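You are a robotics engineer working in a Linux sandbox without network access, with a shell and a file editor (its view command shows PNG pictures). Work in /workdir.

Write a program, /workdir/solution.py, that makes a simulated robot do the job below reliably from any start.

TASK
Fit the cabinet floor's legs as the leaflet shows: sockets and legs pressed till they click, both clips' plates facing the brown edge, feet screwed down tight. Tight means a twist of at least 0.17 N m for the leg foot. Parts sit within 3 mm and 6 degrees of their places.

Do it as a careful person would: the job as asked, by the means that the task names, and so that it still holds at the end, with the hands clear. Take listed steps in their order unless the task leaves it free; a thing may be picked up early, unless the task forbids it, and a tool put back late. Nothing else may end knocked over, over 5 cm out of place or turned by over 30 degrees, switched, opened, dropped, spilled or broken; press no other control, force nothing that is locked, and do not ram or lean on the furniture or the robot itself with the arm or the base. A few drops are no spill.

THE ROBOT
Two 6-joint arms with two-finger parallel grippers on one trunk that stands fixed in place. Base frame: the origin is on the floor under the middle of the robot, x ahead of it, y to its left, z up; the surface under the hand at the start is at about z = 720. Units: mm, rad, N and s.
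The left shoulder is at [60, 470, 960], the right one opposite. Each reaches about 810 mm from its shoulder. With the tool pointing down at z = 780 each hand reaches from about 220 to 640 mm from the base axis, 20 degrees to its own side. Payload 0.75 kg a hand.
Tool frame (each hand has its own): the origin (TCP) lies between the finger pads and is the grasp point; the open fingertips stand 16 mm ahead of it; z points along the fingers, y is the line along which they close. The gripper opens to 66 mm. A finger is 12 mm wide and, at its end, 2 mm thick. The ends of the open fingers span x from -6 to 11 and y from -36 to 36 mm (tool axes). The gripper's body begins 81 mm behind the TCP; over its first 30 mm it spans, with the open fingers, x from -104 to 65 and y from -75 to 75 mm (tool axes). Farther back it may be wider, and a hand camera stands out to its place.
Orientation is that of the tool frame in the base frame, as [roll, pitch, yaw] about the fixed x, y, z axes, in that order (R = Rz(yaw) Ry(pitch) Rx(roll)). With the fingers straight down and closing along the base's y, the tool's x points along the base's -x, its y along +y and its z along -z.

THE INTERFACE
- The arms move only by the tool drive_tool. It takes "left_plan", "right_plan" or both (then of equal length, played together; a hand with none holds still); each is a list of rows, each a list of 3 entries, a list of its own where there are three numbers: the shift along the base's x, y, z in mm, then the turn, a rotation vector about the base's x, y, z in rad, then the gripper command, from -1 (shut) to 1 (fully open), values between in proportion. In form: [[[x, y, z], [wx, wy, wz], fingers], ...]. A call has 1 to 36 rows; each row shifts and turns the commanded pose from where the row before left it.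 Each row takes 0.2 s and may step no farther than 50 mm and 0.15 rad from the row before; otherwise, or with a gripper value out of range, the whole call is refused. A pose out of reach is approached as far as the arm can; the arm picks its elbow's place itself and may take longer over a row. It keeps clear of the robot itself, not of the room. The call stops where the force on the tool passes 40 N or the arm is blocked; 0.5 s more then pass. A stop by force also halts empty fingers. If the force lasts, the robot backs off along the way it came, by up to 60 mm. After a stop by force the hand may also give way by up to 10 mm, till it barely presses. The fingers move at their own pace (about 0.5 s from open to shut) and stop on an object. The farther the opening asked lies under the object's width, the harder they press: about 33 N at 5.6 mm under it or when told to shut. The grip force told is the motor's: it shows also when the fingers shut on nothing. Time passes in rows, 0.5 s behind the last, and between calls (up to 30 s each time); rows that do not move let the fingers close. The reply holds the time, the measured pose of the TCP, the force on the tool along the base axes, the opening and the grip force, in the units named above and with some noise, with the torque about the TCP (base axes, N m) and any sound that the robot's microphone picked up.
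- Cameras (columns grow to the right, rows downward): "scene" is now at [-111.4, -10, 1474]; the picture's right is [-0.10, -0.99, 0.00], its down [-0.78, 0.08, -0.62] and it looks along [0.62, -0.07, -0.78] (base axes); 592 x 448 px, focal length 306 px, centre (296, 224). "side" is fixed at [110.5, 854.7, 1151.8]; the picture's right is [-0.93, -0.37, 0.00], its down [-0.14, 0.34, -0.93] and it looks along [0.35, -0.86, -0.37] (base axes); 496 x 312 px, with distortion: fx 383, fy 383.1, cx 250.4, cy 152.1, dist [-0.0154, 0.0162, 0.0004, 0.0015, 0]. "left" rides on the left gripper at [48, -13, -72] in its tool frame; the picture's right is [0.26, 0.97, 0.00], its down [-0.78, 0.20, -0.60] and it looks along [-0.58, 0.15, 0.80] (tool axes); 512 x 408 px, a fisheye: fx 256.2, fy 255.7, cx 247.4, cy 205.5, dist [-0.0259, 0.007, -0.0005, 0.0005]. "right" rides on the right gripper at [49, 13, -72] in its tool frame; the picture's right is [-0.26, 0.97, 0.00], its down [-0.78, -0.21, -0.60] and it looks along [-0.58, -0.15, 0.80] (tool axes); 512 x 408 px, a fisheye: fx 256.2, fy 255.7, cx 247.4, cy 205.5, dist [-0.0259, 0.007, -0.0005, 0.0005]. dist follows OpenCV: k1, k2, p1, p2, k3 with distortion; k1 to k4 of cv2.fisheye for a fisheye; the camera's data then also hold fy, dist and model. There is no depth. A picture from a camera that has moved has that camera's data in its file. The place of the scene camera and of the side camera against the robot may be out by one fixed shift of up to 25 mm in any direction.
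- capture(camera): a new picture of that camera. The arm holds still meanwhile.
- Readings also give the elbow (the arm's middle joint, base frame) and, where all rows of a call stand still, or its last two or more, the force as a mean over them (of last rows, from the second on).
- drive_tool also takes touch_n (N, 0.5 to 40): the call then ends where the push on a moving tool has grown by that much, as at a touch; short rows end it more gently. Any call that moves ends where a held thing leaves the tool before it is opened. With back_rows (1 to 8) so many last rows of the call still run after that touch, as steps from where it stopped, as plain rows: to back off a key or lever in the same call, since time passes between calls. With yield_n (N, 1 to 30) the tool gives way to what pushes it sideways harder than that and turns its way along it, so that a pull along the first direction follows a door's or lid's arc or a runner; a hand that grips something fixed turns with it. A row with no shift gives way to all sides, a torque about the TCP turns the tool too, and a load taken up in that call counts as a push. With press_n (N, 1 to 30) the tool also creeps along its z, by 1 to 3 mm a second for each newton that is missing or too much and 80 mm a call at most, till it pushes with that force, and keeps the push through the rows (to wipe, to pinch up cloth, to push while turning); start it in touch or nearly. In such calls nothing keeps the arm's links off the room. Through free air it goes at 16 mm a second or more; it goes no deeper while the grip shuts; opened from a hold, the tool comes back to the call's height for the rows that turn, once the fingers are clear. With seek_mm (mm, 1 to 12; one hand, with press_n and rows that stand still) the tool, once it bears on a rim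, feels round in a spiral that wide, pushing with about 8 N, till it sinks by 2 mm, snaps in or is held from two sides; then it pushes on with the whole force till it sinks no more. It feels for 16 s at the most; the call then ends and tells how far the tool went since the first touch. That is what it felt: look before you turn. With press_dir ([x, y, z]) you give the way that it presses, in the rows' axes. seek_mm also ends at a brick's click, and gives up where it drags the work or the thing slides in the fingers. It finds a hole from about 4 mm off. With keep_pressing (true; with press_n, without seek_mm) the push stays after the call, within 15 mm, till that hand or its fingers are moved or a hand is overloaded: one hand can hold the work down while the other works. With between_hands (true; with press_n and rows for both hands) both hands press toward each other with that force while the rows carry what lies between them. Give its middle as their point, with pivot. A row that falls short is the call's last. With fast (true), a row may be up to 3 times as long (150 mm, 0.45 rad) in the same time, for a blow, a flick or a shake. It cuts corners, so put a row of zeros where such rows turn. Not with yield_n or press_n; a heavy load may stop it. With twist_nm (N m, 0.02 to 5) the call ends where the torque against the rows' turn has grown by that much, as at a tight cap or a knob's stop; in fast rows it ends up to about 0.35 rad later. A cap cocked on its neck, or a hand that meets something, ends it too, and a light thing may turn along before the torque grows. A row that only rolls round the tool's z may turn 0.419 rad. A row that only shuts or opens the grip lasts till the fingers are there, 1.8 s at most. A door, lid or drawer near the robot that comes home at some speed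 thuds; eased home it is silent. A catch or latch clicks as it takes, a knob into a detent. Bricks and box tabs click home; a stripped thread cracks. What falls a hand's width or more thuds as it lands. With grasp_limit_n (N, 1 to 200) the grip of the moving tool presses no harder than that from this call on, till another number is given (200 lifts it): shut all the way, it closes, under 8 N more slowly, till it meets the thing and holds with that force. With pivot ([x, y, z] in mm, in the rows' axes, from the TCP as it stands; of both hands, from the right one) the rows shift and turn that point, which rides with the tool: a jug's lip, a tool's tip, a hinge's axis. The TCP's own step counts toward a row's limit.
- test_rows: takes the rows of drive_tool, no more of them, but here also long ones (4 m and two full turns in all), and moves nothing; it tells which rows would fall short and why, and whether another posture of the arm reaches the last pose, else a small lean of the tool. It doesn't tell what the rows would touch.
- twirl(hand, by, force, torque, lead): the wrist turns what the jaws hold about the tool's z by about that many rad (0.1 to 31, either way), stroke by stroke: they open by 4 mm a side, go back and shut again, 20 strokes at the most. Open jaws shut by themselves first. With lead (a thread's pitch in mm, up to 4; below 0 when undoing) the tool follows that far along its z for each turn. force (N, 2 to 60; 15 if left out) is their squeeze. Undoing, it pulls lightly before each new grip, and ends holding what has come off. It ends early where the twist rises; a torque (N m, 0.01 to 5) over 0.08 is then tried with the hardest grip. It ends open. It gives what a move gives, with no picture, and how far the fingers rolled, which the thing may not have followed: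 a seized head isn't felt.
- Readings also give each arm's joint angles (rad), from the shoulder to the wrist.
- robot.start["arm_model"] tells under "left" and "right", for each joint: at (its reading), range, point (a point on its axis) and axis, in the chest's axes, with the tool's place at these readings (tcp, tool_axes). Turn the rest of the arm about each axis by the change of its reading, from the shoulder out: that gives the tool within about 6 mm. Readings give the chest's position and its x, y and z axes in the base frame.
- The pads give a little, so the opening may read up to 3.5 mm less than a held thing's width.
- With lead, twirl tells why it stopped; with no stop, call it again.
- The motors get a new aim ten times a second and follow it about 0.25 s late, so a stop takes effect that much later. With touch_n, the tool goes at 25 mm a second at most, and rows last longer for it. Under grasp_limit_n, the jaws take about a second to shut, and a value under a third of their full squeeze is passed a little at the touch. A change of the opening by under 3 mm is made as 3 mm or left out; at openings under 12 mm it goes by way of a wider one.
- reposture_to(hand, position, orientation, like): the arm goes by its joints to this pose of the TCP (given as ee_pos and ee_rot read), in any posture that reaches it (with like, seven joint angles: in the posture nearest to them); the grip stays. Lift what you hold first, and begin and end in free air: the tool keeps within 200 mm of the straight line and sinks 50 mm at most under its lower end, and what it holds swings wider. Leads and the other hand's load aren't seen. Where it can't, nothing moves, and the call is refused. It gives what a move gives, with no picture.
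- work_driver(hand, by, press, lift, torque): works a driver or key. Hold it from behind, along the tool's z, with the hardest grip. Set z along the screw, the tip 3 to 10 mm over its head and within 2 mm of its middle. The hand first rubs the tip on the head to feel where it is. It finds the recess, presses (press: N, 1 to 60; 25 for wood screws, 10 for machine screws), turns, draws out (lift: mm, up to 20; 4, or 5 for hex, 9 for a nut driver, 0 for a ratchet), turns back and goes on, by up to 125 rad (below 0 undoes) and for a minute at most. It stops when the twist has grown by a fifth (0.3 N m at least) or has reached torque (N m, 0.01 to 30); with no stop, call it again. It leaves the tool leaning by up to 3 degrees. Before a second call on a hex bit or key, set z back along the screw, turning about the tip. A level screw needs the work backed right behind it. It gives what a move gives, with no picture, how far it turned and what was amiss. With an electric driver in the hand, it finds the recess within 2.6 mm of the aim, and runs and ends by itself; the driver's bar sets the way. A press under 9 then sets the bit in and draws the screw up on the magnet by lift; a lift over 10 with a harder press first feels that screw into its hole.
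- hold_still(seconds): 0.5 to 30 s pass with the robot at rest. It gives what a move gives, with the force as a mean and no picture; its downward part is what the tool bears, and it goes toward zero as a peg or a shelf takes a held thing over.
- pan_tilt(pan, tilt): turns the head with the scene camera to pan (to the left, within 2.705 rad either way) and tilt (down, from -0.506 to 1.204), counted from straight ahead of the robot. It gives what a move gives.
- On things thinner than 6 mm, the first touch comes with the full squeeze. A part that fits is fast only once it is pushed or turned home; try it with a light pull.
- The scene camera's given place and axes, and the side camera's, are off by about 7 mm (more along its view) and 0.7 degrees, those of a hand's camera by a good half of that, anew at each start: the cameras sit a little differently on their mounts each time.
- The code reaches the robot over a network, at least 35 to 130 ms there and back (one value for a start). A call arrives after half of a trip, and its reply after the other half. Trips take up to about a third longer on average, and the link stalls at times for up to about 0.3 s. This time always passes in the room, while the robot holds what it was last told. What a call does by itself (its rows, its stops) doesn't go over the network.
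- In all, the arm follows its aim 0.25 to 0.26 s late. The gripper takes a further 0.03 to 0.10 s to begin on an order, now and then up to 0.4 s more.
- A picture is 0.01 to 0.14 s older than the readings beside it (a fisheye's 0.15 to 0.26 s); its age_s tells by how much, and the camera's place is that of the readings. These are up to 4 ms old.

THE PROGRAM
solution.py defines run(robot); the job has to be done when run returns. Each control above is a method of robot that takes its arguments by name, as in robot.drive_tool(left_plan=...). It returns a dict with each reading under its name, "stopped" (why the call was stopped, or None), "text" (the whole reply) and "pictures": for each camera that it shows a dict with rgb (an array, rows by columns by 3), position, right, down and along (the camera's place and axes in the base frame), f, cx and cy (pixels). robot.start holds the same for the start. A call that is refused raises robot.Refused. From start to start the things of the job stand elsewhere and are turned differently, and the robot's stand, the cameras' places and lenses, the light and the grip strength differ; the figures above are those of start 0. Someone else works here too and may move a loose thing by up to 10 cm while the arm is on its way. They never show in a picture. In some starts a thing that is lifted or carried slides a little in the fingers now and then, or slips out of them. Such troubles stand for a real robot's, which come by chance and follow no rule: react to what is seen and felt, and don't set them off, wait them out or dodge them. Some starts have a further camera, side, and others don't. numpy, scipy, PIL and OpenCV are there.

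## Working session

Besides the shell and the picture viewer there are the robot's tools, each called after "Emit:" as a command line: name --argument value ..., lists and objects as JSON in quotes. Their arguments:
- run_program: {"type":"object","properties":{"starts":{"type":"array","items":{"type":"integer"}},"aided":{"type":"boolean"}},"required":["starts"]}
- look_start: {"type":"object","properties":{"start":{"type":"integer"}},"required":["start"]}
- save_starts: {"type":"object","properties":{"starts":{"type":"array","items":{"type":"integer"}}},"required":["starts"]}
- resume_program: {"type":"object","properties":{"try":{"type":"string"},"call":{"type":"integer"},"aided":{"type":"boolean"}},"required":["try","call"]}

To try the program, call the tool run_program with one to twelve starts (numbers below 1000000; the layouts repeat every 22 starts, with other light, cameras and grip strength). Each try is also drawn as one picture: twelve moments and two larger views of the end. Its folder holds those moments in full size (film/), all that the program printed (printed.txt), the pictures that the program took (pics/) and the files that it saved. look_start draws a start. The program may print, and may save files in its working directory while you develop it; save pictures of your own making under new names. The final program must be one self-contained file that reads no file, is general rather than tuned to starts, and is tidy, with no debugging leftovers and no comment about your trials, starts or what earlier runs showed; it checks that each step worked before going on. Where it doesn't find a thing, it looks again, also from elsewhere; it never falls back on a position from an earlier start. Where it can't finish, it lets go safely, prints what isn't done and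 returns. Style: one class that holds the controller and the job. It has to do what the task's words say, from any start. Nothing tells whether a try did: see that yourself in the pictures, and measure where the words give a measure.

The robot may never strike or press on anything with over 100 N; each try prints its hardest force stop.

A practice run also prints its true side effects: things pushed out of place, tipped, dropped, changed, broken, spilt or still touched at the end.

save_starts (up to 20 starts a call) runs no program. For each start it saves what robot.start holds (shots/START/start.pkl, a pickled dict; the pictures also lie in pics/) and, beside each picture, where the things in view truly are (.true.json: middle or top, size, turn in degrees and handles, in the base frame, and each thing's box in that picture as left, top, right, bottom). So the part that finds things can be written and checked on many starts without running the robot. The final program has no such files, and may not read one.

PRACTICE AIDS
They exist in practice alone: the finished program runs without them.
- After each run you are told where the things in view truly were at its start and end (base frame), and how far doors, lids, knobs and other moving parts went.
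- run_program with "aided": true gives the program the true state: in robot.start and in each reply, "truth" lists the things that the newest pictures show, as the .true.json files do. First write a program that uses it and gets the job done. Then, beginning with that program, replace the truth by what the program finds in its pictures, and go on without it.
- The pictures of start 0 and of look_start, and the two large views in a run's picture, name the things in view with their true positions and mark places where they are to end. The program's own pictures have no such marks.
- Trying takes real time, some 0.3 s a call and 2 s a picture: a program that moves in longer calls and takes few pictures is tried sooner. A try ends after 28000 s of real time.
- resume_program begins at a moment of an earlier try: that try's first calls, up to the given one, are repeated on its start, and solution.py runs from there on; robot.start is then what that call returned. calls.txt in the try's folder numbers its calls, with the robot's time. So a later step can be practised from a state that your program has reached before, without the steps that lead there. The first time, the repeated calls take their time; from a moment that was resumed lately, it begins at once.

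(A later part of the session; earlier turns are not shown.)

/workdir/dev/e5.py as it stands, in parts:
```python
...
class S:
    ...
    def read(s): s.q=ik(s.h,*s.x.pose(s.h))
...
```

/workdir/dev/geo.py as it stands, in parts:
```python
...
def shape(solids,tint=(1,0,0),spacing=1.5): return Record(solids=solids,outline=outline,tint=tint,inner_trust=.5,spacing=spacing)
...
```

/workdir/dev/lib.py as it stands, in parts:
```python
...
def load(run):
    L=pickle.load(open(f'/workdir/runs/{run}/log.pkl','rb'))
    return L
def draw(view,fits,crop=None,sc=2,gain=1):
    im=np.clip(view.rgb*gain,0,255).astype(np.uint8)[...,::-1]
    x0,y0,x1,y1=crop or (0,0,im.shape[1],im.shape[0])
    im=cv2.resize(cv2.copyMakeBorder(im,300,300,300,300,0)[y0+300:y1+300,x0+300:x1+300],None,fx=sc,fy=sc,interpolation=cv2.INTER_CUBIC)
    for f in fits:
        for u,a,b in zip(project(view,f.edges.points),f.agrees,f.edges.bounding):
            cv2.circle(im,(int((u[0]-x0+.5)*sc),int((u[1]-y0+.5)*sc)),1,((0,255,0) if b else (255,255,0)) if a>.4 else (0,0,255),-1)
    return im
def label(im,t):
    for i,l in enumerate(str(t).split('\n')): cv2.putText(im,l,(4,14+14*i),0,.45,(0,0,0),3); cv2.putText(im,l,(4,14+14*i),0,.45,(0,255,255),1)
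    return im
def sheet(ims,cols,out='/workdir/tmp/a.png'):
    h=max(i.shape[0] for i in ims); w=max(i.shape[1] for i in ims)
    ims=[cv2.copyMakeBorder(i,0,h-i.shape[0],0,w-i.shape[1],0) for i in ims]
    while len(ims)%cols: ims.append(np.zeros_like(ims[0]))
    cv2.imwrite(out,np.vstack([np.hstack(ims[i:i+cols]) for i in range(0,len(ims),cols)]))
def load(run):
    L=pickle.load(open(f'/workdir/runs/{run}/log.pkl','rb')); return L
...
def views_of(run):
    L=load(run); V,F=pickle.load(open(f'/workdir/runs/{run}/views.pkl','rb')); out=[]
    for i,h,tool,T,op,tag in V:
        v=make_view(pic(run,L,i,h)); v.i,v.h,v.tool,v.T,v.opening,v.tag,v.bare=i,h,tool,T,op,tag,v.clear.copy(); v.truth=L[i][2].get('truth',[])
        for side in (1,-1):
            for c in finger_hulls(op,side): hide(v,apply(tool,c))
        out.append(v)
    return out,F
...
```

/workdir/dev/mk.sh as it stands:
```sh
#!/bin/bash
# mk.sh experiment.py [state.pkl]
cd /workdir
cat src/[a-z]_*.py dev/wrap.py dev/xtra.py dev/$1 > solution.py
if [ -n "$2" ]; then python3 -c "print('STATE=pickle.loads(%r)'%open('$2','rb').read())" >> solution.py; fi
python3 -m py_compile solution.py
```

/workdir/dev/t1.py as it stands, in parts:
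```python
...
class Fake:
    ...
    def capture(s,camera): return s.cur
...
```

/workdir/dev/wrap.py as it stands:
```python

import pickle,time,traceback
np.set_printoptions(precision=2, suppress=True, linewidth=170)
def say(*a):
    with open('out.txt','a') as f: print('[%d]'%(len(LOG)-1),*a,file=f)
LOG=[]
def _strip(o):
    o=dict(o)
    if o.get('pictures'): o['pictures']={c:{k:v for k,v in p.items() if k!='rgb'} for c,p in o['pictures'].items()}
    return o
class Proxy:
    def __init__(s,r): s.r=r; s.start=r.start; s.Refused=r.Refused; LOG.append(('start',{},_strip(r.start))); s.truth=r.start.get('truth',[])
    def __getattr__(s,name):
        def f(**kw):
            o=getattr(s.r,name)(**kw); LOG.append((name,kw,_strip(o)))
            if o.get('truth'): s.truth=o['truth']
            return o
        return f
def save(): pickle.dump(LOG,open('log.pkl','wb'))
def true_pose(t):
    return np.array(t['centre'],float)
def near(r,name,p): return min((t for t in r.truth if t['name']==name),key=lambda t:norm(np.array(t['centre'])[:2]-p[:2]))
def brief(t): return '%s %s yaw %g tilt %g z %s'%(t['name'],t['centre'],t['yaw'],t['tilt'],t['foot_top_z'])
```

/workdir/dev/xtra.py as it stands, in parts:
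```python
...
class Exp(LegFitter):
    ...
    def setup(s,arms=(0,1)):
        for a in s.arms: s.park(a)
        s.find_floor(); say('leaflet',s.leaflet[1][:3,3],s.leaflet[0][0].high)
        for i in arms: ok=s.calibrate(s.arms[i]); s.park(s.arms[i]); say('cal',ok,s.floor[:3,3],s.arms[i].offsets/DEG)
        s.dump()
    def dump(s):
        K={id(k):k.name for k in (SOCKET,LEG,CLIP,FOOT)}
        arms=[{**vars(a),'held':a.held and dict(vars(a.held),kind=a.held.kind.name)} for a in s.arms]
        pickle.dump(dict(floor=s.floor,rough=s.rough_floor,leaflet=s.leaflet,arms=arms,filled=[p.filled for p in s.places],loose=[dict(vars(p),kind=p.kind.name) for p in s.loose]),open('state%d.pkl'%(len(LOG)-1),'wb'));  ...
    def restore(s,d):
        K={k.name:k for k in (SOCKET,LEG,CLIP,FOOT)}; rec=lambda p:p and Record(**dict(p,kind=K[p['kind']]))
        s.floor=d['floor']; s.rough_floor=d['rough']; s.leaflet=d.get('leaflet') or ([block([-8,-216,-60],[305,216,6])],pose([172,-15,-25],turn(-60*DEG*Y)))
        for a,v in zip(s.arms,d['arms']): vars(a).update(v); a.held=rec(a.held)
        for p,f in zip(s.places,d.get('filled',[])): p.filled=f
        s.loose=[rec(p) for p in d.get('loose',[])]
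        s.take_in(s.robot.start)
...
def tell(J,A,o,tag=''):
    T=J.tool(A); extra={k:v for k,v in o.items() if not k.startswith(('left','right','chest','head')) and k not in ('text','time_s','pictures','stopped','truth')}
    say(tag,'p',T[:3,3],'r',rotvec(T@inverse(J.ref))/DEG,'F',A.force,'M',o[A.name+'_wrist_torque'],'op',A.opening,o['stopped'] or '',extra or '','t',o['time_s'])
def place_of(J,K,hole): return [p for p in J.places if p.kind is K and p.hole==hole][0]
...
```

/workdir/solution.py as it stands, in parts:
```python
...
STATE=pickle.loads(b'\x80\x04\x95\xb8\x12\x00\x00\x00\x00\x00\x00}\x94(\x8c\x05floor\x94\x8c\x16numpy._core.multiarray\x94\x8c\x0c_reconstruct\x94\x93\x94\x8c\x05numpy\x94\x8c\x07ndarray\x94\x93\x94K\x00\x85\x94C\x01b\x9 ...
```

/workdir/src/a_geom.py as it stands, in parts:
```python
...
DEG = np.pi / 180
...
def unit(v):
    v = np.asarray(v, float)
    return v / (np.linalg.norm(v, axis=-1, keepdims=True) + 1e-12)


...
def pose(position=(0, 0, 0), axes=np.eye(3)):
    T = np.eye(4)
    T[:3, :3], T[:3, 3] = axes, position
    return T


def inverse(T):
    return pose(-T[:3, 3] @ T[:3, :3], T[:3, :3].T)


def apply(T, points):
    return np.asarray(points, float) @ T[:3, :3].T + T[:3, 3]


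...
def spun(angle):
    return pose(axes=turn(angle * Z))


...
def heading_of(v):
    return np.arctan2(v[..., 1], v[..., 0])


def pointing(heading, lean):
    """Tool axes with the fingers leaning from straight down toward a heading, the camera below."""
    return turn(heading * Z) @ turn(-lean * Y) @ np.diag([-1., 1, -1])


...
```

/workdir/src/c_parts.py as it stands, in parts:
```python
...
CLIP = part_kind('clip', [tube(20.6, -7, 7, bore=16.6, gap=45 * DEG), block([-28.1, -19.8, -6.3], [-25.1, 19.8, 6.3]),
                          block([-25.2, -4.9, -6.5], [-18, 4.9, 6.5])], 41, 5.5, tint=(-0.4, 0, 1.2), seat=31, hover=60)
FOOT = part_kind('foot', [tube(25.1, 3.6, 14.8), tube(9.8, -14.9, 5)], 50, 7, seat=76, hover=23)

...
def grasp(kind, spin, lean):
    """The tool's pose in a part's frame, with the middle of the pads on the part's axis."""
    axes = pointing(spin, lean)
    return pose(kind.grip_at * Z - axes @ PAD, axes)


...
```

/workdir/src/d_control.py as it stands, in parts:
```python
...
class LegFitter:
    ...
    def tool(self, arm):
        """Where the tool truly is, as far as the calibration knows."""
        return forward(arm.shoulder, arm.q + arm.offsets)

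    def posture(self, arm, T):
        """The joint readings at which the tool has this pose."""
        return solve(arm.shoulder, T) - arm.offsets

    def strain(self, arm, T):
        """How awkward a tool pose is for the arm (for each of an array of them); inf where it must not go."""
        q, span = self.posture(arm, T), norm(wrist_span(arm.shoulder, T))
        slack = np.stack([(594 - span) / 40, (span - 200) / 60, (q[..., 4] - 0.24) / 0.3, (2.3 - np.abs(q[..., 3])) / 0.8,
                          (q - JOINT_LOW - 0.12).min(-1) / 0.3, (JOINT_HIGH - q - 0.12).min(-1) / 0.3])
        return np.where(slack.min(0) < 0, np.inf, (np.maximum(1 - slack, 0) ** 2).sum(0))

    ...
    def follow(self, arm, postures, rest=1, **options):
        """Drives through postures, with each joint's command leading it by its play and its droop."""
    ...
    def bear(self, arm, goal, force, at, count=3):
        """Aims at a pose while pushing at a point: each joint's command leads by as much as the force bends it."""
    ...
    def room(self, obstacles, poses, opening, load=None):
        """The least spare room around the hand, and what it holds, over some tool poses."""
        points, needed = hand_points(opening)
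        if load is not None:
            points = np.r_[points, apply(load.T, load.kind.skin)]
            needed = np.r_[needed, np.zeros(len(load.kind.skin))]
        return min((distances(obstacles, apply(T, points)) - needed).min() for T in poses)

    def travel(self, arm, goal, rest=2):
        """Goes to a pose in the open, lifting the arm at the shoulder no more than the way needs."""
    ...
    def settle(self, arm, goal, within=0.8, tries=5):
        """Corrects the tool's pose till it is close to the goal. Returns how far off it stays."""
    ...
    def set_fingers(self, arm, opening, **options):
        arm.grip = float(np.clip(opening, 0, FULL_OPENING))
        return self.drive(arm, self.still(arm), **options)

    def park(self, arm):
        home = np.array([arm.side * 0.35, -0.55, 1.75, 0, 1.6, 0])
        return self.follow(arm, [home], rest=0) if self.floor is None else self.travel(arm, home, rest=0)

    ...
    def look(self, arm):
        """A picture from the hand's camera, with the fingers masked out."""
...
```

```bash
cd /workdir; cat runs/014_start0/out.txt | cut -c1-420; cat runs/014_start0/printed.txt; PARTS=abcd python3 - <<'E'
PARTS='abcd'
exec(open('dev/lib.py').read())
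V,F=views_of('014_start0')
sheet([label(draw(v,[],sc=1),'%d %s'%(v.i,v.tag)) for i,v in enumerate(V) if i in (0,2,3,4,5,7,8,11)],4)
E
```

```text
[1] plan 0.0 0 0 0
[4] pre clip 0.57 [-4.26 -0.35  0.11  0.64 -0.26  0.8 ]
[7] took 0.8877335364678253 38.8
[16] inhand 0.67 [ 0.08  0.19 -1.14  0.14 -0.41 -0.41]
[16] floor 0.96 140 [-0.33 -0.47  0.2 ] [-0.12 -0.07  0.03]
[20] inhand 0.67 [ 0.09 -0.11 -0.2  -0.24  0.17 -0.03]
[20] floor 0.96 142 [-0.23 -0.41  0.4 ] [-0.04  0.05  0.07]
[20] goal [396.61  79.62 792.24]
[23] settle 0.6363085855894707
[23] dump
[24] 56 p [395.78  79.52 849.09] r [-0.35  0.08  0.13] F [0.3 0.3 0.1] M [-0.06, 0.0, -0.02] op 38.8   t 229.5
[25] 53 p [397.17  80.84 845.98] r [-0.17  0.07  0.27] F [-2.6  2.1  1.1] M [0.04, 0.07, 0.0] op 38.8   t 230.7
[26] 50 p [397.52  79.67 842.98] r [-0.17  0.07  0.17] F [-2.1  1.9  0.3] M [0.05, 0.07, 0.02] op 38.8   t 231.8
[27] 47 p [397.28  79.31 840.35] r [-0.04 -0.46  0.05] F [0.6 0.7 0.2] M [0.07, 0.06, 0.0] op 38.8   t 233.0
[28] 44 p [396.18  79.85 834.96] r [ 0.25  0.04 -0.05] F [-1.8  2.   0.4] M [0.03, -0.02, 0.01] op 38.8   t 234.2
[29] 40 p [396.31  79.57 832.66] r [ 0.2   0.04 -0.03] F [-0.3  0.7  1.7] M [0.07, -0.01, 0.0] op 38.8   t 235.1
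[30] 30 p [397.45  79.15 823.04] r [-0.01 -0.1   0.1 ] F [-1.4  2.2  1.1] M [0.11, 0.07, -0.02] op 38.8   t 236.7
[31] 20 p [396.47  79.54 810.72] r [-0.01  0.27 -0.29] F [-1.5  0.5  0.7] M [0.07, 0.05, -0.02] op 38.8   t 238.2
[32] 10 p [397.26  79.31 804.2 ] r [-0.11  0.13 -0.24] F [-0.1 -0.4  0.5] M [0.03, 0.06, 0.01] op 38.8   t 239.6
[33] 6 p [396.79  79.6  797.55] r [-0.03 -0.47  0.42] F [0.9 0.1 1.7] M [0.03, 0.03, 0.02] op 38.8   t 240.8
[34] 3 p [395.87  79.85 794.61] r [-0.08  0.22 -0.17] F [-2.   2.7  0.2] M [0.01, 0.0, 0.02] op 38.8   t 241.7
[35] 0 p [396.48  79.68 793.5 ] r [-0.05  0.16  0.24] F [-3.1  2.3  2.7] M [0.11, 0.03, 0.02] op 38.8   t 242.7
[36] -3 p [397.53  79.19 793.29] r [-0.12 -0.3   0.03] F [-2.   1.3 14.3] M [0.45, 0.13, 0.09] op 38.8   t 243.8
[37]  toe-kick clip [391.0, 79.0, 782.0] yaw -90 tilt 1 z [774.0, 790.0]
[40]  toe-kick clip [391.0, 79.0, 782.0] yaw -90 tilt 0 z [774.0, 789.0]
[40] dump
[40] plan 0.0462022918716337 0 350 0
[43] pre foot 0.84 [-6.54 -0.35 -0.21  0.27 -2.5  -0.  ]
[46] took 0.614480674499623 48.2
[55] inhand 0.77 [-0.15 -0.09 -1.78  1.64  1.6  -0.01]
[55] floor 0.78 258 [0.2  0.07 1.27] [-0.24  0.33 -0.01]
[57] inhand 0.80 [ 0.19 -0.01 -0.25 -0.13  0.67  0.02]
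[57] floor 0.75 258 [ 0.56 -0.25  1.56] [-0.05  0.43  0.04]
[57] goal [396.92  78.92 840.33]
[63] settle 1.3666630841192589
[63] dump
[64] 20 p [396.53  77.99 862.51] r [-0.36  0.05  0.04] F [-0.5  0.5 -0.2] M [0.04, -0.02, -0.02] op 48.2   t 276.6
[65] 18 p [397.34  78.65 857.99] r [-0.01 -0.02  0.09] F [-0.8  1.2  0.4] M [-0.09, -0.06, 0.03] op 48.2   t 277.6
[66] 16 p [397.43  78.55 857.59] r [ 0.1   0.01 -0.14] F [0.9 0.  0.5] M [0.05, 0.08, 0.01] op 48.2   t 278.6
[67] 14 p [396.09  78.59 854.17] r [-0.01 -0.1  -0.04] F [ 1.1 -1.4  8.1] M [0.05, 0.14, 0.0] op 48.2   t 279.5
[68]  leg foot [397.0, 79.0, 841.0] yaw -95 tilt 0 z [826.0, 857.0]
[68] dump
[69] twirl p [392.58  78.24 851.17] r [ -5.64  -2.73 179.6 ] F [ 0.4  0.9 -0.6] M [-0.06, -0.06, 0.04] op 65.5  {'fingers rolled': 6.301, 'strokes': 3} t 300.0
[69] .4]
right_mean force: [-0.13, 0.17, -0.22]
right_wrist_torque: [0.01, -0.02, -0.03]
right_opening: 66.0
right_gripper_force: 0.0
right_joint angles: [-0.346, -0.557, 0.0, 1.733, 0.002, 1.614, 0.002]
right_elbow: [-42.2, -432.9, 1246.0]
chest position: [-0.1, -0.1, 960.2]
chest axes: [[1.0, 0.0, 0.0], [0.0, 1.0, 0.0], [0.0, 0.0, 1.0]]
head pan, tilt: [-0.002, 0.949]
fingers rolled: 6.301
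strokes: 3
[70]  leg foot [397.0, 78.0, 839.0] yaw -96 tilt 1 z [823.0, 855.0]
[71] twirl p [389.69  76.89 853.41] r [ -5.33  -2.65 179.81] F [ 1.  -2.1 -0.7] M [-0.09, -0.02, -0.02] op 66.0  {'fingers rolled': 6.301, 'strokes': 3} t 328.9
[71] 
[72]  leg foot [395.0, 77.0, 836.0] yaw -97 tilt 2 z [820.0, 853.0]
[73] twirl p [389.09  82.07 825.83] r [   5.85    3.82 -179.8 ] F [ 1.9 -2.4  0.1] M [-0.04, -0.02, 0.02] op 66.0  {'fingers rolled': 6.301, 'strokes': 3} t 378.5
[73] 
[74]  leg foot [395.0, 79.0, 833.0] yaw -96 tilt 1 z [817.0, 849.0]
```

View /workdir/tmp/a.png

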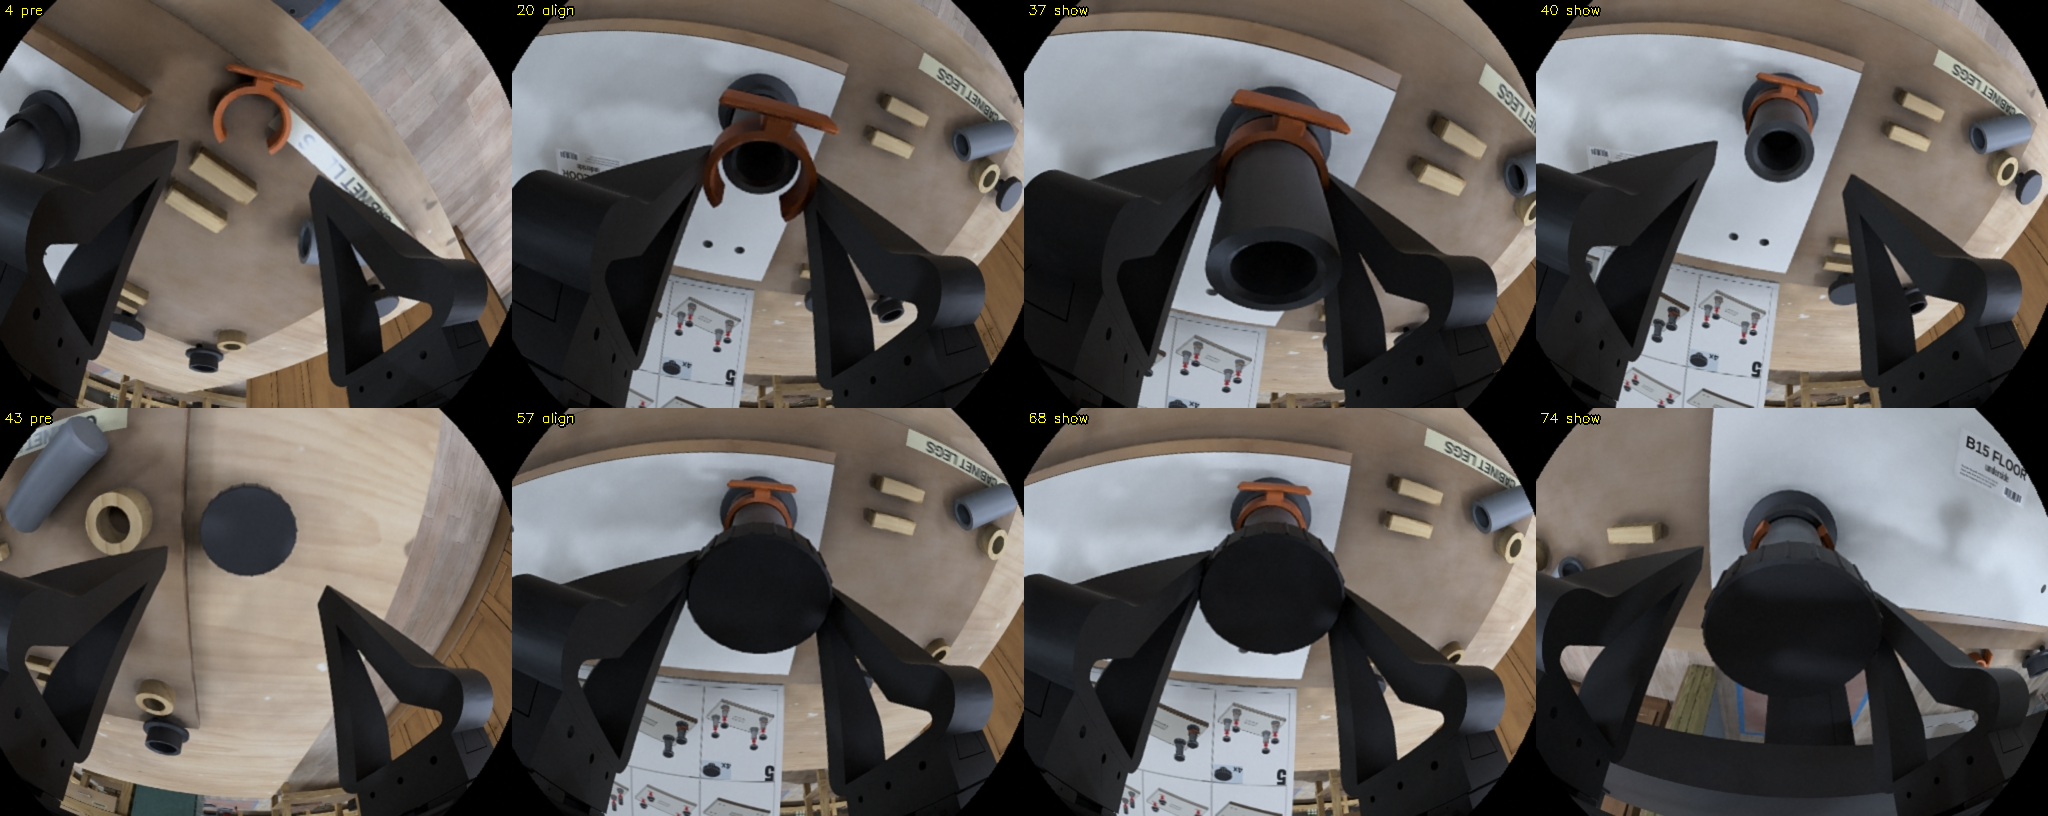

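```bash
cd /workdir; sed -i 's/seat=31,/seat=31.7,/' src/c_parts.py
cat > dev/e12.py <<'E'
def stroke(J,A,C,G,a0,a1,drop,step=.1,**k):
    n=int(abs(a1-a0)/step)+1
    return J.follow(A,J.posture(A,np.array([C@pose(-drop*i/n*Z)@spun(a0+(a1-a0)*i/n)@G for i in range(1,n+1)])),**k)
def main(r,J):
    J.restore(STATE); pl=place_of(J,FOOT,0); A=pl.arm; J.ref=J.tool(A)
    C=J.tool(A)@A.held.T; G=inverse(A.held.T); C0=pose(C[:3,3],J.floor[:3,:3]); a=heading_of(C[:,0])-heading_of(C0[:,0]); say('a',a,A.q)
    G=grasp(FOOT,0,0); a=heading_of(-J.tool(A)[:,0])-heading_of(C0[:,0]); mid=A.q[0]-heading_of(C0[:,0]); say(a,mid); C=C0
    J.set_fingers(A,60); A.held=None
    def fz():
        r.capture(camera='scene'); return brief(near(r,'leg foot',C[:3,3]))+' floor '+brief(near(r,'cabinet floor',C[:3,3]))[14:45]
    for i in range(9):
        stroke(J,A,C,G,a,mid+1.55,0); J.ref=C@spun(mid+1.55)@G; e=J.settle(A,J.ref,1.2,2)
        o=J.set_fingers(A,0,grasp_limit_n=10); tell(J,A,o,'shut %.1f grip %s'%(e,o['left_gripper_force']))
        o=stroke(J,A,C,G,mid+1.55,mid-1.55,1.5,twist_nm=.25); a=mid-1.55; C=C@pose(-1.48*Z); J.ref=C@spun(a)@G; tell(J,A,o,'turned'); 
        if i%2==0 or i>6: say(fz())
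        if i==8: J.dump(); pickle.dump((C,a,mid),open('c.pkl','wb'))
        J.set_fingers(A,60)
    stroke(J,A,C,G,a,mid+1.55,0); a=mid+1.55
    for lim in (10,16,24,200):
        o=J.set_fingers(A,0,grasp_limit_n=lim); say('grip',o['left_gripper_force'])
        for k in range(12 if lim==10 else 4):
            d=.35 if lim==10 else .05
            o=stroke(J,A,C,G,a,a-d,0,step=.05); a-=d; J.ref=C@spun(a)@G; tell(J,A,o,'lim %d'%lim)
        say(fz()); J.set_fingers(A,60)
        if lim==10: stroke(J,A,C,G,a,mid+1,0); a=mid+1
E
dev/mk.sh e12.py runs/014_start0/state68.pkl
```

```text
(no output)
```

Emit:
resume_program --try "014_start0" --call 180 --aided true

```text
start 0: the program ran to its end; ended at 511 s after 95 calls; force stops 0; side effects: none; picture: runs/015_start0/film.png
truly, at the start (base frame, mm): toe-kick clip middle [315.0, 182.0, 739.0], turned -64.0 degrees; toe-kick clip middle [267.0, -167.0, 727.0], turned 21.0 degrees; leg socket middle [612.0, 342.0, 749.0], turned 64.0 degrees; cabinet leg middle [341.0, 298.0, 748.0], turned -57.0 degrees; leg foot middle [378.0, 418.0, 735.0], turned -96.0 degrees; leg socket middle [287.0, -300.0, 743.0], turned 0.0 degrees; cabinet leg middle [413.0, -451.0, 748.0], turned 105.0 degrees; leg foot middle [634.0, -378.0, 735.0], turned 40.0 degrees; leg socket middle [472.0, 421.0, 737.0], turned 3.0 degrees; cabinet leg middle [466.0, 287.0, 748.0], turned 14.0 degrees; leg foot middle [590.0, 215.0, 747.0], turned 115.0 degrees; leg socket middle [364.0, -547.0, 737.0], turned -56.0 degrees; cabinet leg middle [507.0, -601.0, 736.0], turned -139.0 degrees; leg foot middle [451.0, -306.0, 747.0], turned 155.0 degrees; cabinet floor middle [460.0, -60.0, 741.0], turned -90.0 degrees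; cabinet legs kit board middle [460.0, -60.0, 734.0], turned -90.0 degrees
truly, at the end (base frame, mm): toe-kick clip middle [379.0, 2.0, 774.0], turned -19.0 degrees; toe-kick clip middle [267.0, -167.0, 727.0], turned 21.0 degrees; leg socket middle [612.0, 342.0, 749.0], turned 63.0 degrees; cabinet leg middle [341.0, 298.0, 748.0], turned -57.0 degrees; leg foot middle [372.0, -33.0, 775.0], turned 165.0 degrees; leg socket middle [287.0, -300.0, 743.0], turned 0.0 degrees; cabinet leg middle [413.0, -451.0, 748.0], turned 105.0 degrees; leg foot middle [634.0, -378.0, 735.0], turned 40.0 degrees; leg socket middle [398.0, 37.0, 778.0], turned -16.0 degrees; cabinet leg middle [386.0, 3.0, 776.0], turned 158.0 degrees; leg foot middle [590.0, 215.0, 747.0], turned 115.0 degrees; leg socket middle [364.0, -547.0, 737.0], turned -56.0 degrees; cabinet leg middle [507.0, -601.0, 736.0], turned -139.0 degrees; leg foot middle [451.0, -306.0, 747.0], turned 155.0 degrees; cabinet legs kit board middle [460.0, -60.0, 734.0], turned -90.0 degrees; cabinet floor middle [471.0, -68.0, 741.0], turned -94.0 degrees
```

```bash
cd /workdir; cat runs/015_start0/out.txt | cut -c1-220; cat runs/015_start0/printed.txt
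```

```text
[0] a 6.500458590468633e-05 [-0.9   0.67  1.27  0.1   1.16 -0.72]
[0] -0.17260299521054023 -0.9079356711179151
[3] shut 1.0 grip 8.2 p [395.85  82.39 855.17] r [-0.04 -0.04  0.15] F [ 1.5 -2.7  1.6] M [0.23, 0.19, 0.04] op 48.5   t 284.9
[4] turned p [392.34  78.04 853.97] r [-0.04 -0.02  0.19] F [ 2.6 -1.3 -0.1] M [0.07, -0.03, 0.02] op 48.5   t 292.3
[5] leg foot [399.0, 81.0, 840.0] yaw 87 tilt 1 z [824.0, 856.0] floor [460.0, -60.0, 741.0] yaw -90 t
[8] shut 0.6 grip 8.4 p [395.25  81.86 855.21] r [-0.04  0.13 -0.14] F [ 2.4 -2.2 -0.3] M [0.2, 0.13, 0.03] op 48.8   t 302.0
[9] turned p [393.31  78.04 853.69] r [0.28 0.08 0.64] F [ 1.1 -1.1  0.2] M [-0.13, -0.09, 0.06] op 48.8   t 309.2
[13] shut 0.8 grip 8.5 p [396.51  79.96 855.01] r [-0.17 -0.29  0.48] F [-0.6  0.4 -0.5] M [-0.03, -0.07, 0.0] op 49.0   t 319.9
[14] turned p [390.7   77.06 853.35] r [-0.23 -0.12  0.26] F [ 0.4 -0.4  0.2] M [0.01, -0.03, 0.01] op 49.0   t 327.6
[15] leg foot [396.0, 79.0, 837.0] yaw 93 tilt 1 z [821.0, 853.0] floor [460.0, -60.0, 741.0] yaw -90 t
[20] shut 1.7 grip 8.5 p [396.96  79.98 852.  ] r [-0.31 -0.38 -0.24] F [-2.2  1.9  0.7] M [-0.02, 0.05, -0.01] op 49.0   t 339.3
[21] turned p [389.23  77.36 850.85] r [-0.29 -0.12  0.41] F [ 0.9 -2.  -1.2] M [0.16, 0.21, 0.02] op 49.0   t 346.9
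[26] shut 2.3 grip 7.8 p [397.29  81.95 851.73] r [-0.25  0.19 -0.12] F [-1.2  1.9  1.4] M [0.04, -0.01, -0.01] op 49.0   t 358.5
[27] turned p [390.41  77.06 850.18] r [-0.05  0.01  0.28] F [ 1.4 -2.3 -1.6] M [0.05, 0.01, 0.05] op 49.0   t 365.7
[28] leg foot [398.0, 80.0, 834.0] yaw 99 tilt 0 z [819.0, 850.0] floor [461.0, -60.0, 741.0] yaw -90 t
[33] shut 2.4 grip 9.5 p [397.84  80.23 851.45] r [-0.04 -0.54 -0.12] F [-4.2  4.5  3. ] M [-0.02, 0.08, -0.02] op 48.8   t 377.6
[34] turned p [391.73  77.06 849.37] r [ 0.04 -0.45  0.35] F [ 3.  -2.7  3.2] M [0.19, 0.17, 0.05] op 48.8   t 384.9
[39] shut 2.3 grip 8.2 p [395.41  79.36 847.07] r [-0.36 -0.08  0.03] F [-0.8  0.8  0.6] M [-0.14, -0.05, 0.04] op 48.5   t 396.5
[40] turned p [392.12  78.78 845.76] r [ 0.02 -0.04  0.84] F [ 2.6 -3.   0. ] M [0.21, 0.14, 0.11] op 48.5   t 403.7
[41] leg foot [397.0, 80.0, 832.0] yaw 106 tilt 1 z [816.0, 848.0] floor [461.0, -60.0, 741.0] yaw -90 t
[45] shut 0.9 grip 7.3 p [396.58  81.05 846.47] r [-0.24 -0.07  0.04] F [ 0.5 -1.  -0.4] M [-0.12, -0.15, 0.01] op 48.5   t 414.4
[46] turned p [397.08  80.2  846.03] r [ -0.3   -0.01 153.58] F [ 0.2 -1.   0.8] M [-0.01, 0.04, -0.06] op 48.8 stopped in row 7 (left hand): the torque grew by the amount asked; the commanded pose is now the measured on
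[47] leg foot [397.0, 80.0, 831.0] yaw 85 tilt 1 z [815.0, 847.0] floor [461.0, -60.0, 741.0] yaw -90 t
[52] shut 1.2 grip 8.4 p [394.79  81.22 844.91] r [ 0.05 -0.29 -0.45] F [ 1.  -1.1 -0.6] M [0.02, -0.02, -0.01] op 48.8   t 433.4
[53] turned p [395.95  82.15 844.97] r [  0.01  -0.08 173.84] F [ 1.9 -1.   1.7] M [0.09, 0.08, -0.26] op 49.0 stopped in row 3 (left hand): the torque grew by the amount asked; the commanded pose is now the measured one
[54] leg foot [397.0, 80.0, 831.0] yaw 85 tilt 1 z [815.0, 847.0] floor [461.0, -60.0, 741.0] yaw -90 t
[54] dump
[58] grip 9.5
[59] lim 10 p [397.83  83.33 838.94] r [0.43 0.34 2.64] F [-0.2  2.3  0. ] M [-0.09, -0.14, 0.36] op 46.8   t 452.3
[60] lim 10 p [393.03  81.22 839.29] r [0.78 0.6  0.14] F [-4.2  5.7 -0.7] M [-0.02, -0.05, 0.27] op 46.5   t 454.4
[61] lim 10 p [398.43  81.81 841.07] r [ 0.28  0.43 -0.5 ] F [-4.8  6.9 -0.3] M [0.02, -0.08, 0.24] op 44.5   t 456.6
[62] lim 10 p [399.49  80.54 842.02] r [ 0.19 -0.21 -0.52] F [-2.   7.2  0.4] M [-0.02, -0.14, 0.08] op 37.5   t 458.8
[63] lim 10 p [398.21  78.45 846.7 ] r [-0.36  0.03 -0.41] F [-2.5  3.1  2.3] M [-0.07, -0.15, 0.03] op 19.0 stopped in row 8 (left hand): the held thing left the tool; the commanded pose is now the measured one {'stoppe
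[64] lim 10 p [395.93  79.56 836.46] r [ 0.57 -0.01  0.63] F [ 1.7 -2.2  1.2] M [0.04, -0.01, -0.02] op 0.0   t 463.7
[65] lim 10 p [391.52  77.18 840.74] r [ 0.54  0.35 -0.19] F [ 0.1 -0.3 -0.8] M [-0.01, -0.01, 0.03] op 0.0   t 466.1
[66] lim 10 p [391.83  75.41 841.79] r [-0.24  0.01 -0.13] F [ 1.  -2.1 -1. ] M [-0.03, -0.04, -0.04] op 0.0   t 468.5
[67] lim 10 p [390.17  78.6  841.87] r [ 0.08 -0.   -0.04] F [ 1.1 -1.6 -1.5] M [-0.04, -0.07, 0.01] op 0.0   t 470.9
[68] lim 10 p [391.41  77.03 843.53] r [-0.26 -0.21  0.15] F [ 2.3 -2.8 -0.3] M [0.09, 0.02, -0.02] op 0.0   t 473.2
[69] lim 10 p [389.16  78.76 842.41] r [0.01 0.18 0.15] F [ 2.7 -3.7 -1.3] M [0.03, 0.01, 0.01] op 0.0   t 475.6
[70] lim 10 p [390.08  80.   841.85] r [-0.15 -0.12 -0.24] F [ 3.6 -3.4 -1.1] M [0.06, 0.07, 0.03] op 0.0   t 478.0
[71] leg foot [407.0, 40.0, 835.0] yaw 86 tilt 24 z [810.0, 861.0] floor [471.0, -68.0, 741.0] yaw -94 t
[75] grip 10.2
[76] lim 16 p [395.25  78.   841.98] r [ 0.03  0.02 -0.12] F [ 2.1 -3.  -1.1] M [0.02, -0.02, -0.03] op 0.0   t 492.6
[77] lim 16 p [396.59  80.36 841.61] r [0.12 0.16 0.18] F [ 3.3 -4.4 -1.2] M [0.06, 0.08, -0.03] op 0.0   t 493.7
[78] lim 16 p [395.74  78.9  842.47] r [-0.11 -0.04 -0.44] F [ 3.2 -4.2 -1.1] M [0.06, 0.0, 0.03] op 0.0   t 494.9
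[79] lim 16 p [395.38  79.65 844.02] r [0.16 0.19 0.17] F [-0.8  0.2  0.9] M [0.05, 0.06, 0.01] op 0.0   t 496.1
[80] leg foot [372.0, -33.0, 775.0] yaw 165 tilt 92 z [742.0, 808.0] floor [471.0, -68.0, 741.0] yaw -94 t
[82] grip 19.5
[83] lim 24 p [395.76  78.41 841.86] r [-0.07 -0.08 -0.03] F [ 0.1 -1.5  1.1] M [0.0, 0.03, 0.0] op 0.0   t 500.8
[84] lim 24 p [394.98  78.84 843.94] r [0.18 0.29 0.23] F [-1.7  2.6  0.3] M [-0.07, -0.03, 0.03] op 0.0   t 501.8
[85] lim 24 p [396.41  77.75 841.61] r [-0.35 -0.32 -0.17] F [-0.4 -0.7  0.1] M [0.0, 0.05, 0.02] op 0.0   t 502.8
[86] lim 24 p [395.77  79.88 842.69] r [ 0.36  0.11 -0.03] F [-2.3  3.   0.1] M [-0.06, -0.05, 0.01] op 0.0   t 503.7
[87] leg foot [372.0, -33.0, 775.0] yaw 165 tilt 92 z [742.0, 808.0] floor [471.0, -68.0, 741.0] yaw -94 t
[89] grip 25.7
[90] lim 200 p [396.83  78.7  842.97] r [-0.05 -0.03  0.15] F [-1.9  1.9  0.3] M [0.07, 0.08, 0.0] op 0.0   t 506.9
[91] lim 200 p [396.69  77.05 842.82] r [-0.27 -0.28  0.22] F [-0.9  0.9  0.8] M [0.06, 0.02, 0.02] op 0.0   t 507.8
[92] lim 200 p [395.53  78.6  842.88] r [-0.23  0.4  -0.04] F [-1.   0.4 -0.8] M [-0.09, -0.05, -0.01] op 0.0   t 508.8
[93] lim 200 p [396.99  79.53 842.94] r [ 0.28 -0.14 -0.24] F [-1.2  1.4  1. ] M [0.04, 0.07, 0.01] op 0.0   t 510.0
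[94] leg foot [372.0, -33.0, 775.0] yaw 165 tilt 92 z [742.0, 808.0] floor [471.0, -68.0, 741.0] yaw -94 t
```

```bash
cd /workdir; python3 - <<'E'
exec(open('dev/lib.py').read())
L=load('015_start0')
for i in list(range(44,47))+list(range(52,72)):
    n,kw,o=L[i]
    print(i,n,o.get('heard'),o.get('left_opening'),o.get('left_gripper_force'),o.get('left_ft_force'),o.get('left_wrist_torque'),(o.get('stopped') or '')[:60], o.get('time_s'))
print([ (i,o['heard']) for i,(n,k,o) in enumerate(L) if o.get('heard')])
print(L[63][2]['text'][:900])
E
ls runs/015_start0/film runs/015_start0/pics | head -40
```

```text
44 drive_tool None 60.5 0.2 [2.6, -2.9, -1.4] [0.07, 0.0, 0.0]  412.8
45 drive_tool None 48.5 7.3 [0.5, -1.0, -0.4] [-0.12, -0.15, 0.01]  414.4
46 drive_tool None 48.8 8.8 [0.2, -1.0, 0.8] [-0.01, 0.04, -0.06] stopped in row 7 (left hand): the torque grew by the amount  417.5
52 drive_tool None 48.8 8.4 [1.0, -1.1, -0.6] [0.02, -0.02, -0.01]  433.4
53 drive_tool None 49.0 8.5 [1.9, -1.0, 1.7] [0.09, 0.08, -0.26] stopped in row 3 (left hand): the torque grew by the amount  434.4
54 capture None None None None None  None
55 drive_tool None 60.0 0.0 [1.7, -1.7, -0.1] [0.07, 0.05, 0.03]  435.2
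56 drive_tool None 60.0 0.0 [-1.6, 2.9, 0.3] [-0.01, 0.04, 0.04]  443.0
57 drive_tool None 60.0 0.2 [2.7, -2.9, 0.3] [0.06, 0.07, -0.04]  448.4
58 drive_tool None 46.5 9.5 [0.9, -0.2, 0.5] [-0.11, -0.13, -0.01]  450.1
59 drive_tool None 46.8 10.1 [-0.2, 2.3, 0.0] [-0.09, -0.14, 0.36]  452.3
60 drive_tool None 46.5 9.4 [-4.2, 5.7, -0.7] [-0.02, -0.05, 0.27]  454.4
61 drive_tool None 44.5 7.8 [-4.8, 6.9, -0.3] [0.02, -0.08, 0.24]  456.6
62 drive_tool None 37.5 7.7 [-2.0, 7.2, 0.4] [-0.02, -0.14, 0.08]  458.8
63 drive_tool None 19.0 2.3 [-2.5, 3.1, 2.3] [-0.07, -0.15, 0.03] stopped in row 8 (left hand): the held thing left the tool;  461.3
64 drive_tool None 0.0 25.5 [1.7, -2.2, 1.2] [0.04, -0.01, -0.02]  463.7
65 drive_tool None 0.0 26.0 [0.1, -0.3, -0.8] [-0.01, -0.01, 0.03]  466.1
66 drive_tool None 0.0 25.7 [1.0, -2.1, -1.0] [-0.03, -0.04, -0.04]  468.5
67 drive_tool None 0.0 26.3 [1.1, -1.6, -1.5] [-0.04, -0.07, 0.01]  470.9
68 drive_tool None 0.0 25.8 [2.3, -2.8, -0.3] [0.09, 0.02, -0.02]  473.2
69 drive_tool None 0.0 25.1 [2.7, -3.7, -1.3] [0.03, 0.01, 0.01]  475.6
70 drive_tool None 0.0 25.9 [3.6, -3.4, -1.1] [0.06, 0.07, 0.03]  478.0
71 capture None None None None None  None
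[(72, 'pop')]
time_s: 461.3
left_ee_pos: [401.4, 71.3, 845.8]
left_ee_rot: [3.079, 0.026, 1.976]
left_ft_force: [-2.5, 3.1, 2.3]
left_wrist_torque: [-0.07, -0.15, 0.03]
left_opening: 19.0
left_gripper_force: 2.3
left_joint angles: [0.883, 0.689, 0.0, 1.251, -0.058, 1.159, -0.262]
left_elbow: [210.1, 286.8, 1154.1]
right_ee_pos: [283.8, -550.5, 1173.9]
right_ee_rot: [3.14, 0.353, 2.793]
right_ft_force: [-1.4, -0.1, 0.0]
right_wrist_torque: [-0.03, 0.01, -0.03]
right_opening: 66.0
right_gripper_force: 0.0
right_joint angles: [-0.346, -0.557, 0.0, 1.733, 0.002, 1.614, 0.002]
right_elbow: [-42.2, -432.9, 1246.0]
left joints allow a turn about the tool's z of: [2.793, -3.316]
chest position: [-0.1, -0.1, 960.2]
chest axes: [[1.0, 0.0, 0.0], [0.0, 1.0, 0.0], [0.0, 0.0, 1.0]]
head pan, tilt: [-0.002, 0.949]
stopped in row 8 (left hand): the held thing left the tool; the commanded pose is now the measured one
runs/015_start0/film:
00_201s.png
01_224s.png
02_253s.png
03_283s.png
04_309s.png
05_328s.png
06_366s.png
07_404s.png
08_434s.png
09_478s.png
10_504s.png
11_511s.png

runs/015_start0/pics:
214_left.json
214_left.png
220_scene.json
220_scene.png
232_scene.json
232_scene.png
247_scene.json
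247_scene.png
261_scene.json
261_scene.png
267_scene.json
267_scene.png
274_scene.json
274_scene.png
292_scene.json
292_scene.png
301_scene.json
301_scene.png
308_scene.json
308_scene.png
315_scene.json
315_scene.png
```

View /workdir/runs/015_start0/film.png

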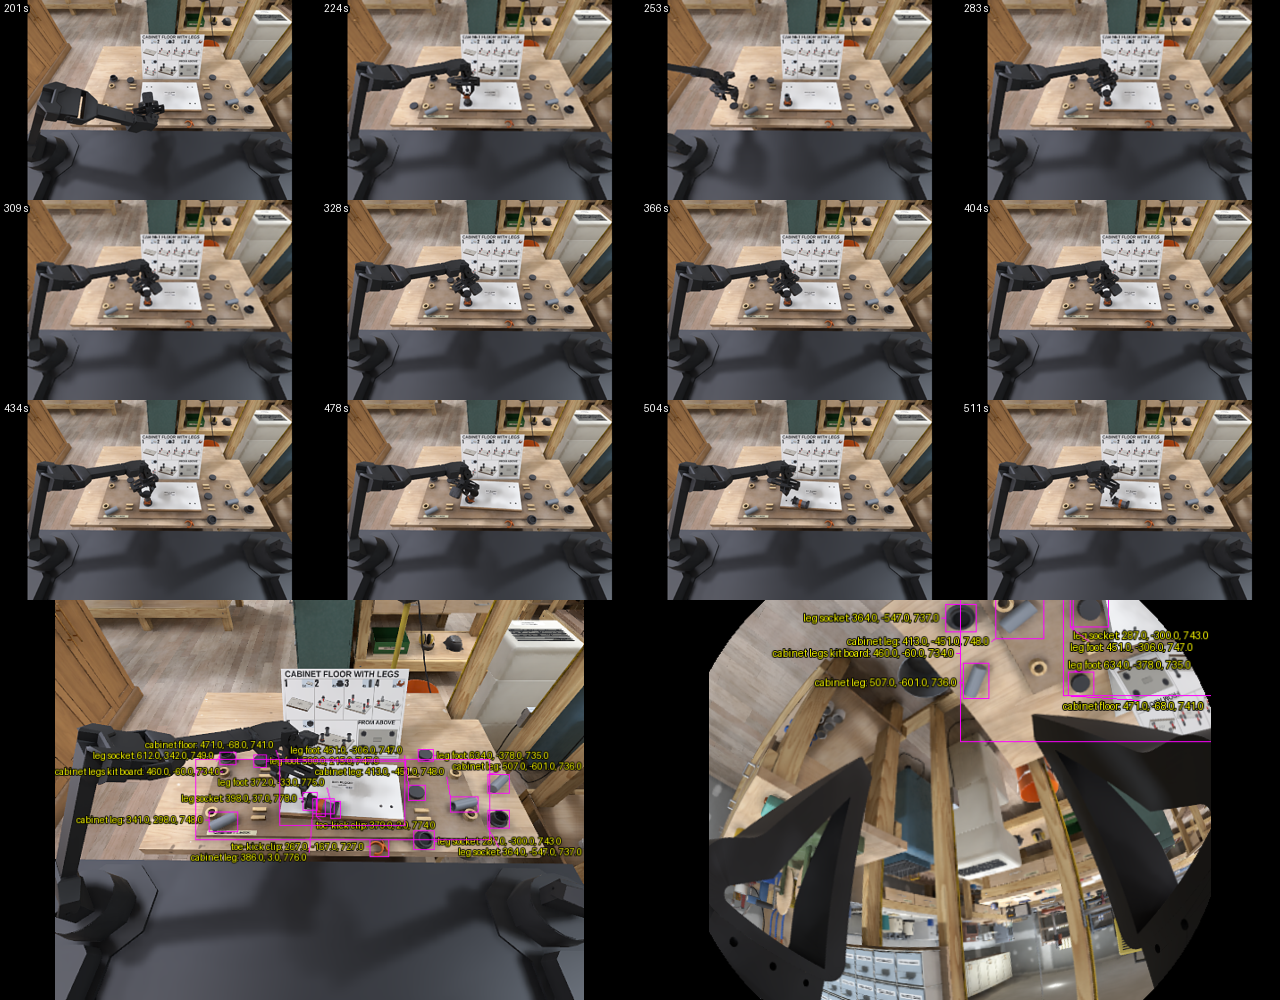

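```bash
cd /workdir; python3 - <<'E'
exec(open('dev/lib.py').read())
L=load('015_start0')
for i in (5,15,28,41,47,54,71):
    print(i,[(t['name'][-6:],t['centre'],t['yaw'],t['tilt']) for t in L[i][2]['truth'] if abs(t['centre'][0]-400)<80 and abs(t['centre'][1]-20)<100])
print(L[71][2]['truth'][0])
im=cv2.imread('runs/015_start0/film/09_478s.png'); print(im.shape); h,w=im.shape[:2]
cv2.imwrite('tmp/a.png',cv2.resize(im[int(h*.33):int(h*.68),int(w*.35):int(w*.75)],None,fx=4,fy=4,interpolation=cv2.INTER_CUBIC))
E
```

```text
5 [('k clip', [392.0, 80.0, 782.0], -90.0, 1), ('g foot', [399.0, 81.0, 840.0], 87.0, 1), ('socket', [397.0, 80.0, 757.0], -90.0, 1), ('et leg', [398.0, 80.0, 793.0], -170.0, 1), (' floor', [460.0, -60.0, 741.0], -90.0, 0), (' board', [460.0, -60.0, 734.0], -90.0, 0)]
15 [('k clip', [391.0, 79.0, 782.0], -89.0, 1), ('g foot', [396.0, 79.0, 837.0], 93.0, 1), ('socket', [397.0, 80.0, 757.0], -90.0, 1), ('et leg', [397.0, 79.0, 793.0], -170.0, 1), (' floor', [460.0, -60.0, 741.0], -90.0, 0), (' board', [460.0, -60.0, 734.0], -90.0, 0)]
28 [('k clip', [392.0, 80.0, 782.0], -90.0, 0), ('g foot', [398.0, 80.0, 834.0], 99.0, 0), ('socket', [398.0, 80.0, 757.0], -90.0, 0), ('et leg', [398.0, 80.0, 793.0], -170.0, 0), (' floor', [461.0, -60.0, 741.0], -90.0, 0), (' board', [460.0, -60.0, 734.0], -90.0, 0)]
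41 [('k clip', [391.0, 80.0, 782.0], -90.0, 1), ('g foot', [397.0, 80.0, 832.0], 106.0, 1), ('socket', [398.0, 80.0, 757.0], -90.0, 1), ('et leg', [397.0, 80.0, 793.0], -170.0, 1), (' floor', [461.0, -60.0, 741.0], -90.0, 0), (' board', [460.0, -60.0, 734.0], -90.0, 0)]
47 [('k clip', [392.0, 80.0, 782.0], -90.0, 1), ('g foot', [397.0, 80.0, 831.0], 85.0, 1), ('socket', [398.0, 80.0, 757.0], -90.0, 1), ('et leg', [398.0, 80.0, 793.0], -170.0, 1), (' floor', [461.0, -60.0, 741.0], -90.0, 0), (' board', [460.0, -60.0, 734.0], -90.0, 0)]
54 [('k clip', [391.0, 80.0, 782.0], -90.0, 1), ('g foot', [397.0, 80.0, 831.0], 85.0, 1), ('socket', [398.0, 81.0, 757.0], -90.0, 1), ('et leg', [397.0, 80.0, 793.0], -170.0, 1), (' floor', [461.0, -60.0, 741.0], -90.0, 0), (' board', [460.0, -60.0, 734.0], -90.0, 0)]
71 [('k clip', [405.0, 58.0, 789.0], -78.0, 24), ('g foot', [407.0, 40.0, 835.0], 86.0, 24), ('socket', [414.0, 69.0, 767.0], -89.0, 24), ('et leg', [411.0, 55.0, 800.0], -172.0, 24), (' board', [460.0, -60.0, 734.0], -90.0, 0), (' floor', [471.0, -68.0, 741.0], -94.0, 0)]
{'name': 'toe-kick clip', 'centre': [405.0, 58.0, 789.0], 'size': [40.0, 42.0, 15.0], 'yaw': -78.0, 'tilt': 24, 'foot_top_z': [771.0, 806.0]}
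(400, 640, 3)
```

View /workdir/tmp/a.png

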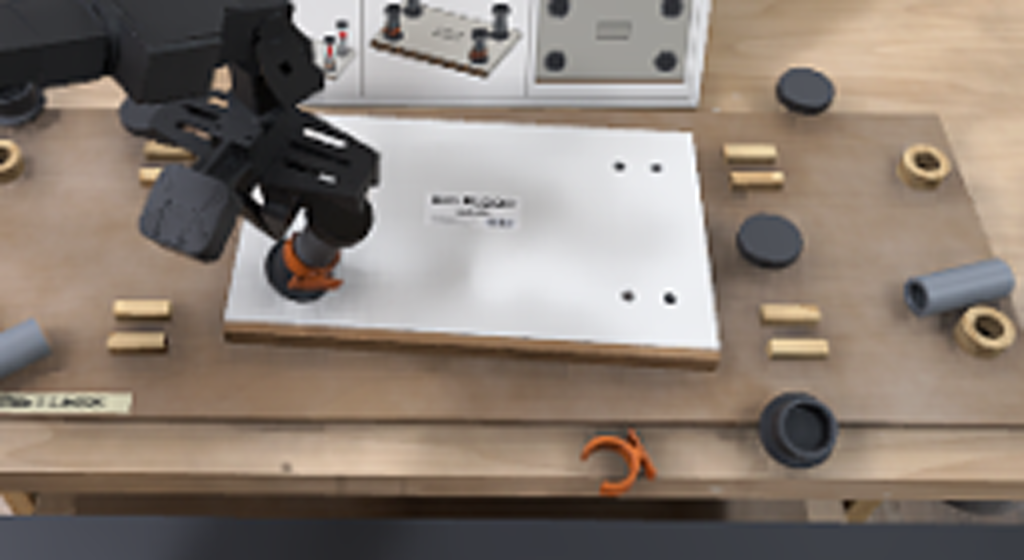

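```bash
cd /workdir; sed -i 's/seat=76, hover=23/seat=81, hover=18/' src/c_parts.py
cat >> src/d_control.py <<'E'

    def vantage(self, arm, target, distance, headings, leans):
        """The least awkward tool pose from which the camera sees a point above the fingers, or None."""
        sight = arm.mount[:3, :3] @ unit([0, -0.37, 1])
        options = [(pointing(heading, lean), 0.3 * abs(heading - headings[0]) + 0.5 * abs(lean - leans[0]))
                   for heading in headings for lean in leans]
        poses = np.array([pose(target - axes @ (arm.mount[:3, 3] + distance * sight), axes) for axes, _ in options])
        costs, obstacles = self.strain(arm, poses) + [cost for _, cost in options], self.obstacles()
        for k in np.argsort(costs)[:np.isfinite(costs).sum()]:
            if self.room(obstacles, [poses[k]], arm.opening) > 12:
                return poses[k]
        return None
E
cat > dev/e13.py <<'E'
def main(r,J):
    J.setup()
    for A in J.arms:
        for x,y,h in ((-140,110,0),(-140,400,0),(0,500,90),(120,400,0),(0,400,-90),(0,250,-90),(0,90,0)):
            g=J.vantage(A,apply(J.floor,[x,y*A.side,-20]),270,(h*A.side+np.array([0,15,-15,30,-30,50,-50]))*DEG,np.array([0,-15,15,30,45])*DEG)
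            if g is None: say('none',x,y,h); continue
            J.travel(A,g); J.look(A,'survey')
        J.park(A)
    r.capture(camera='scene'); J.dump()
E
dev/mk.sh e13.py
```

```text
(no output)
```

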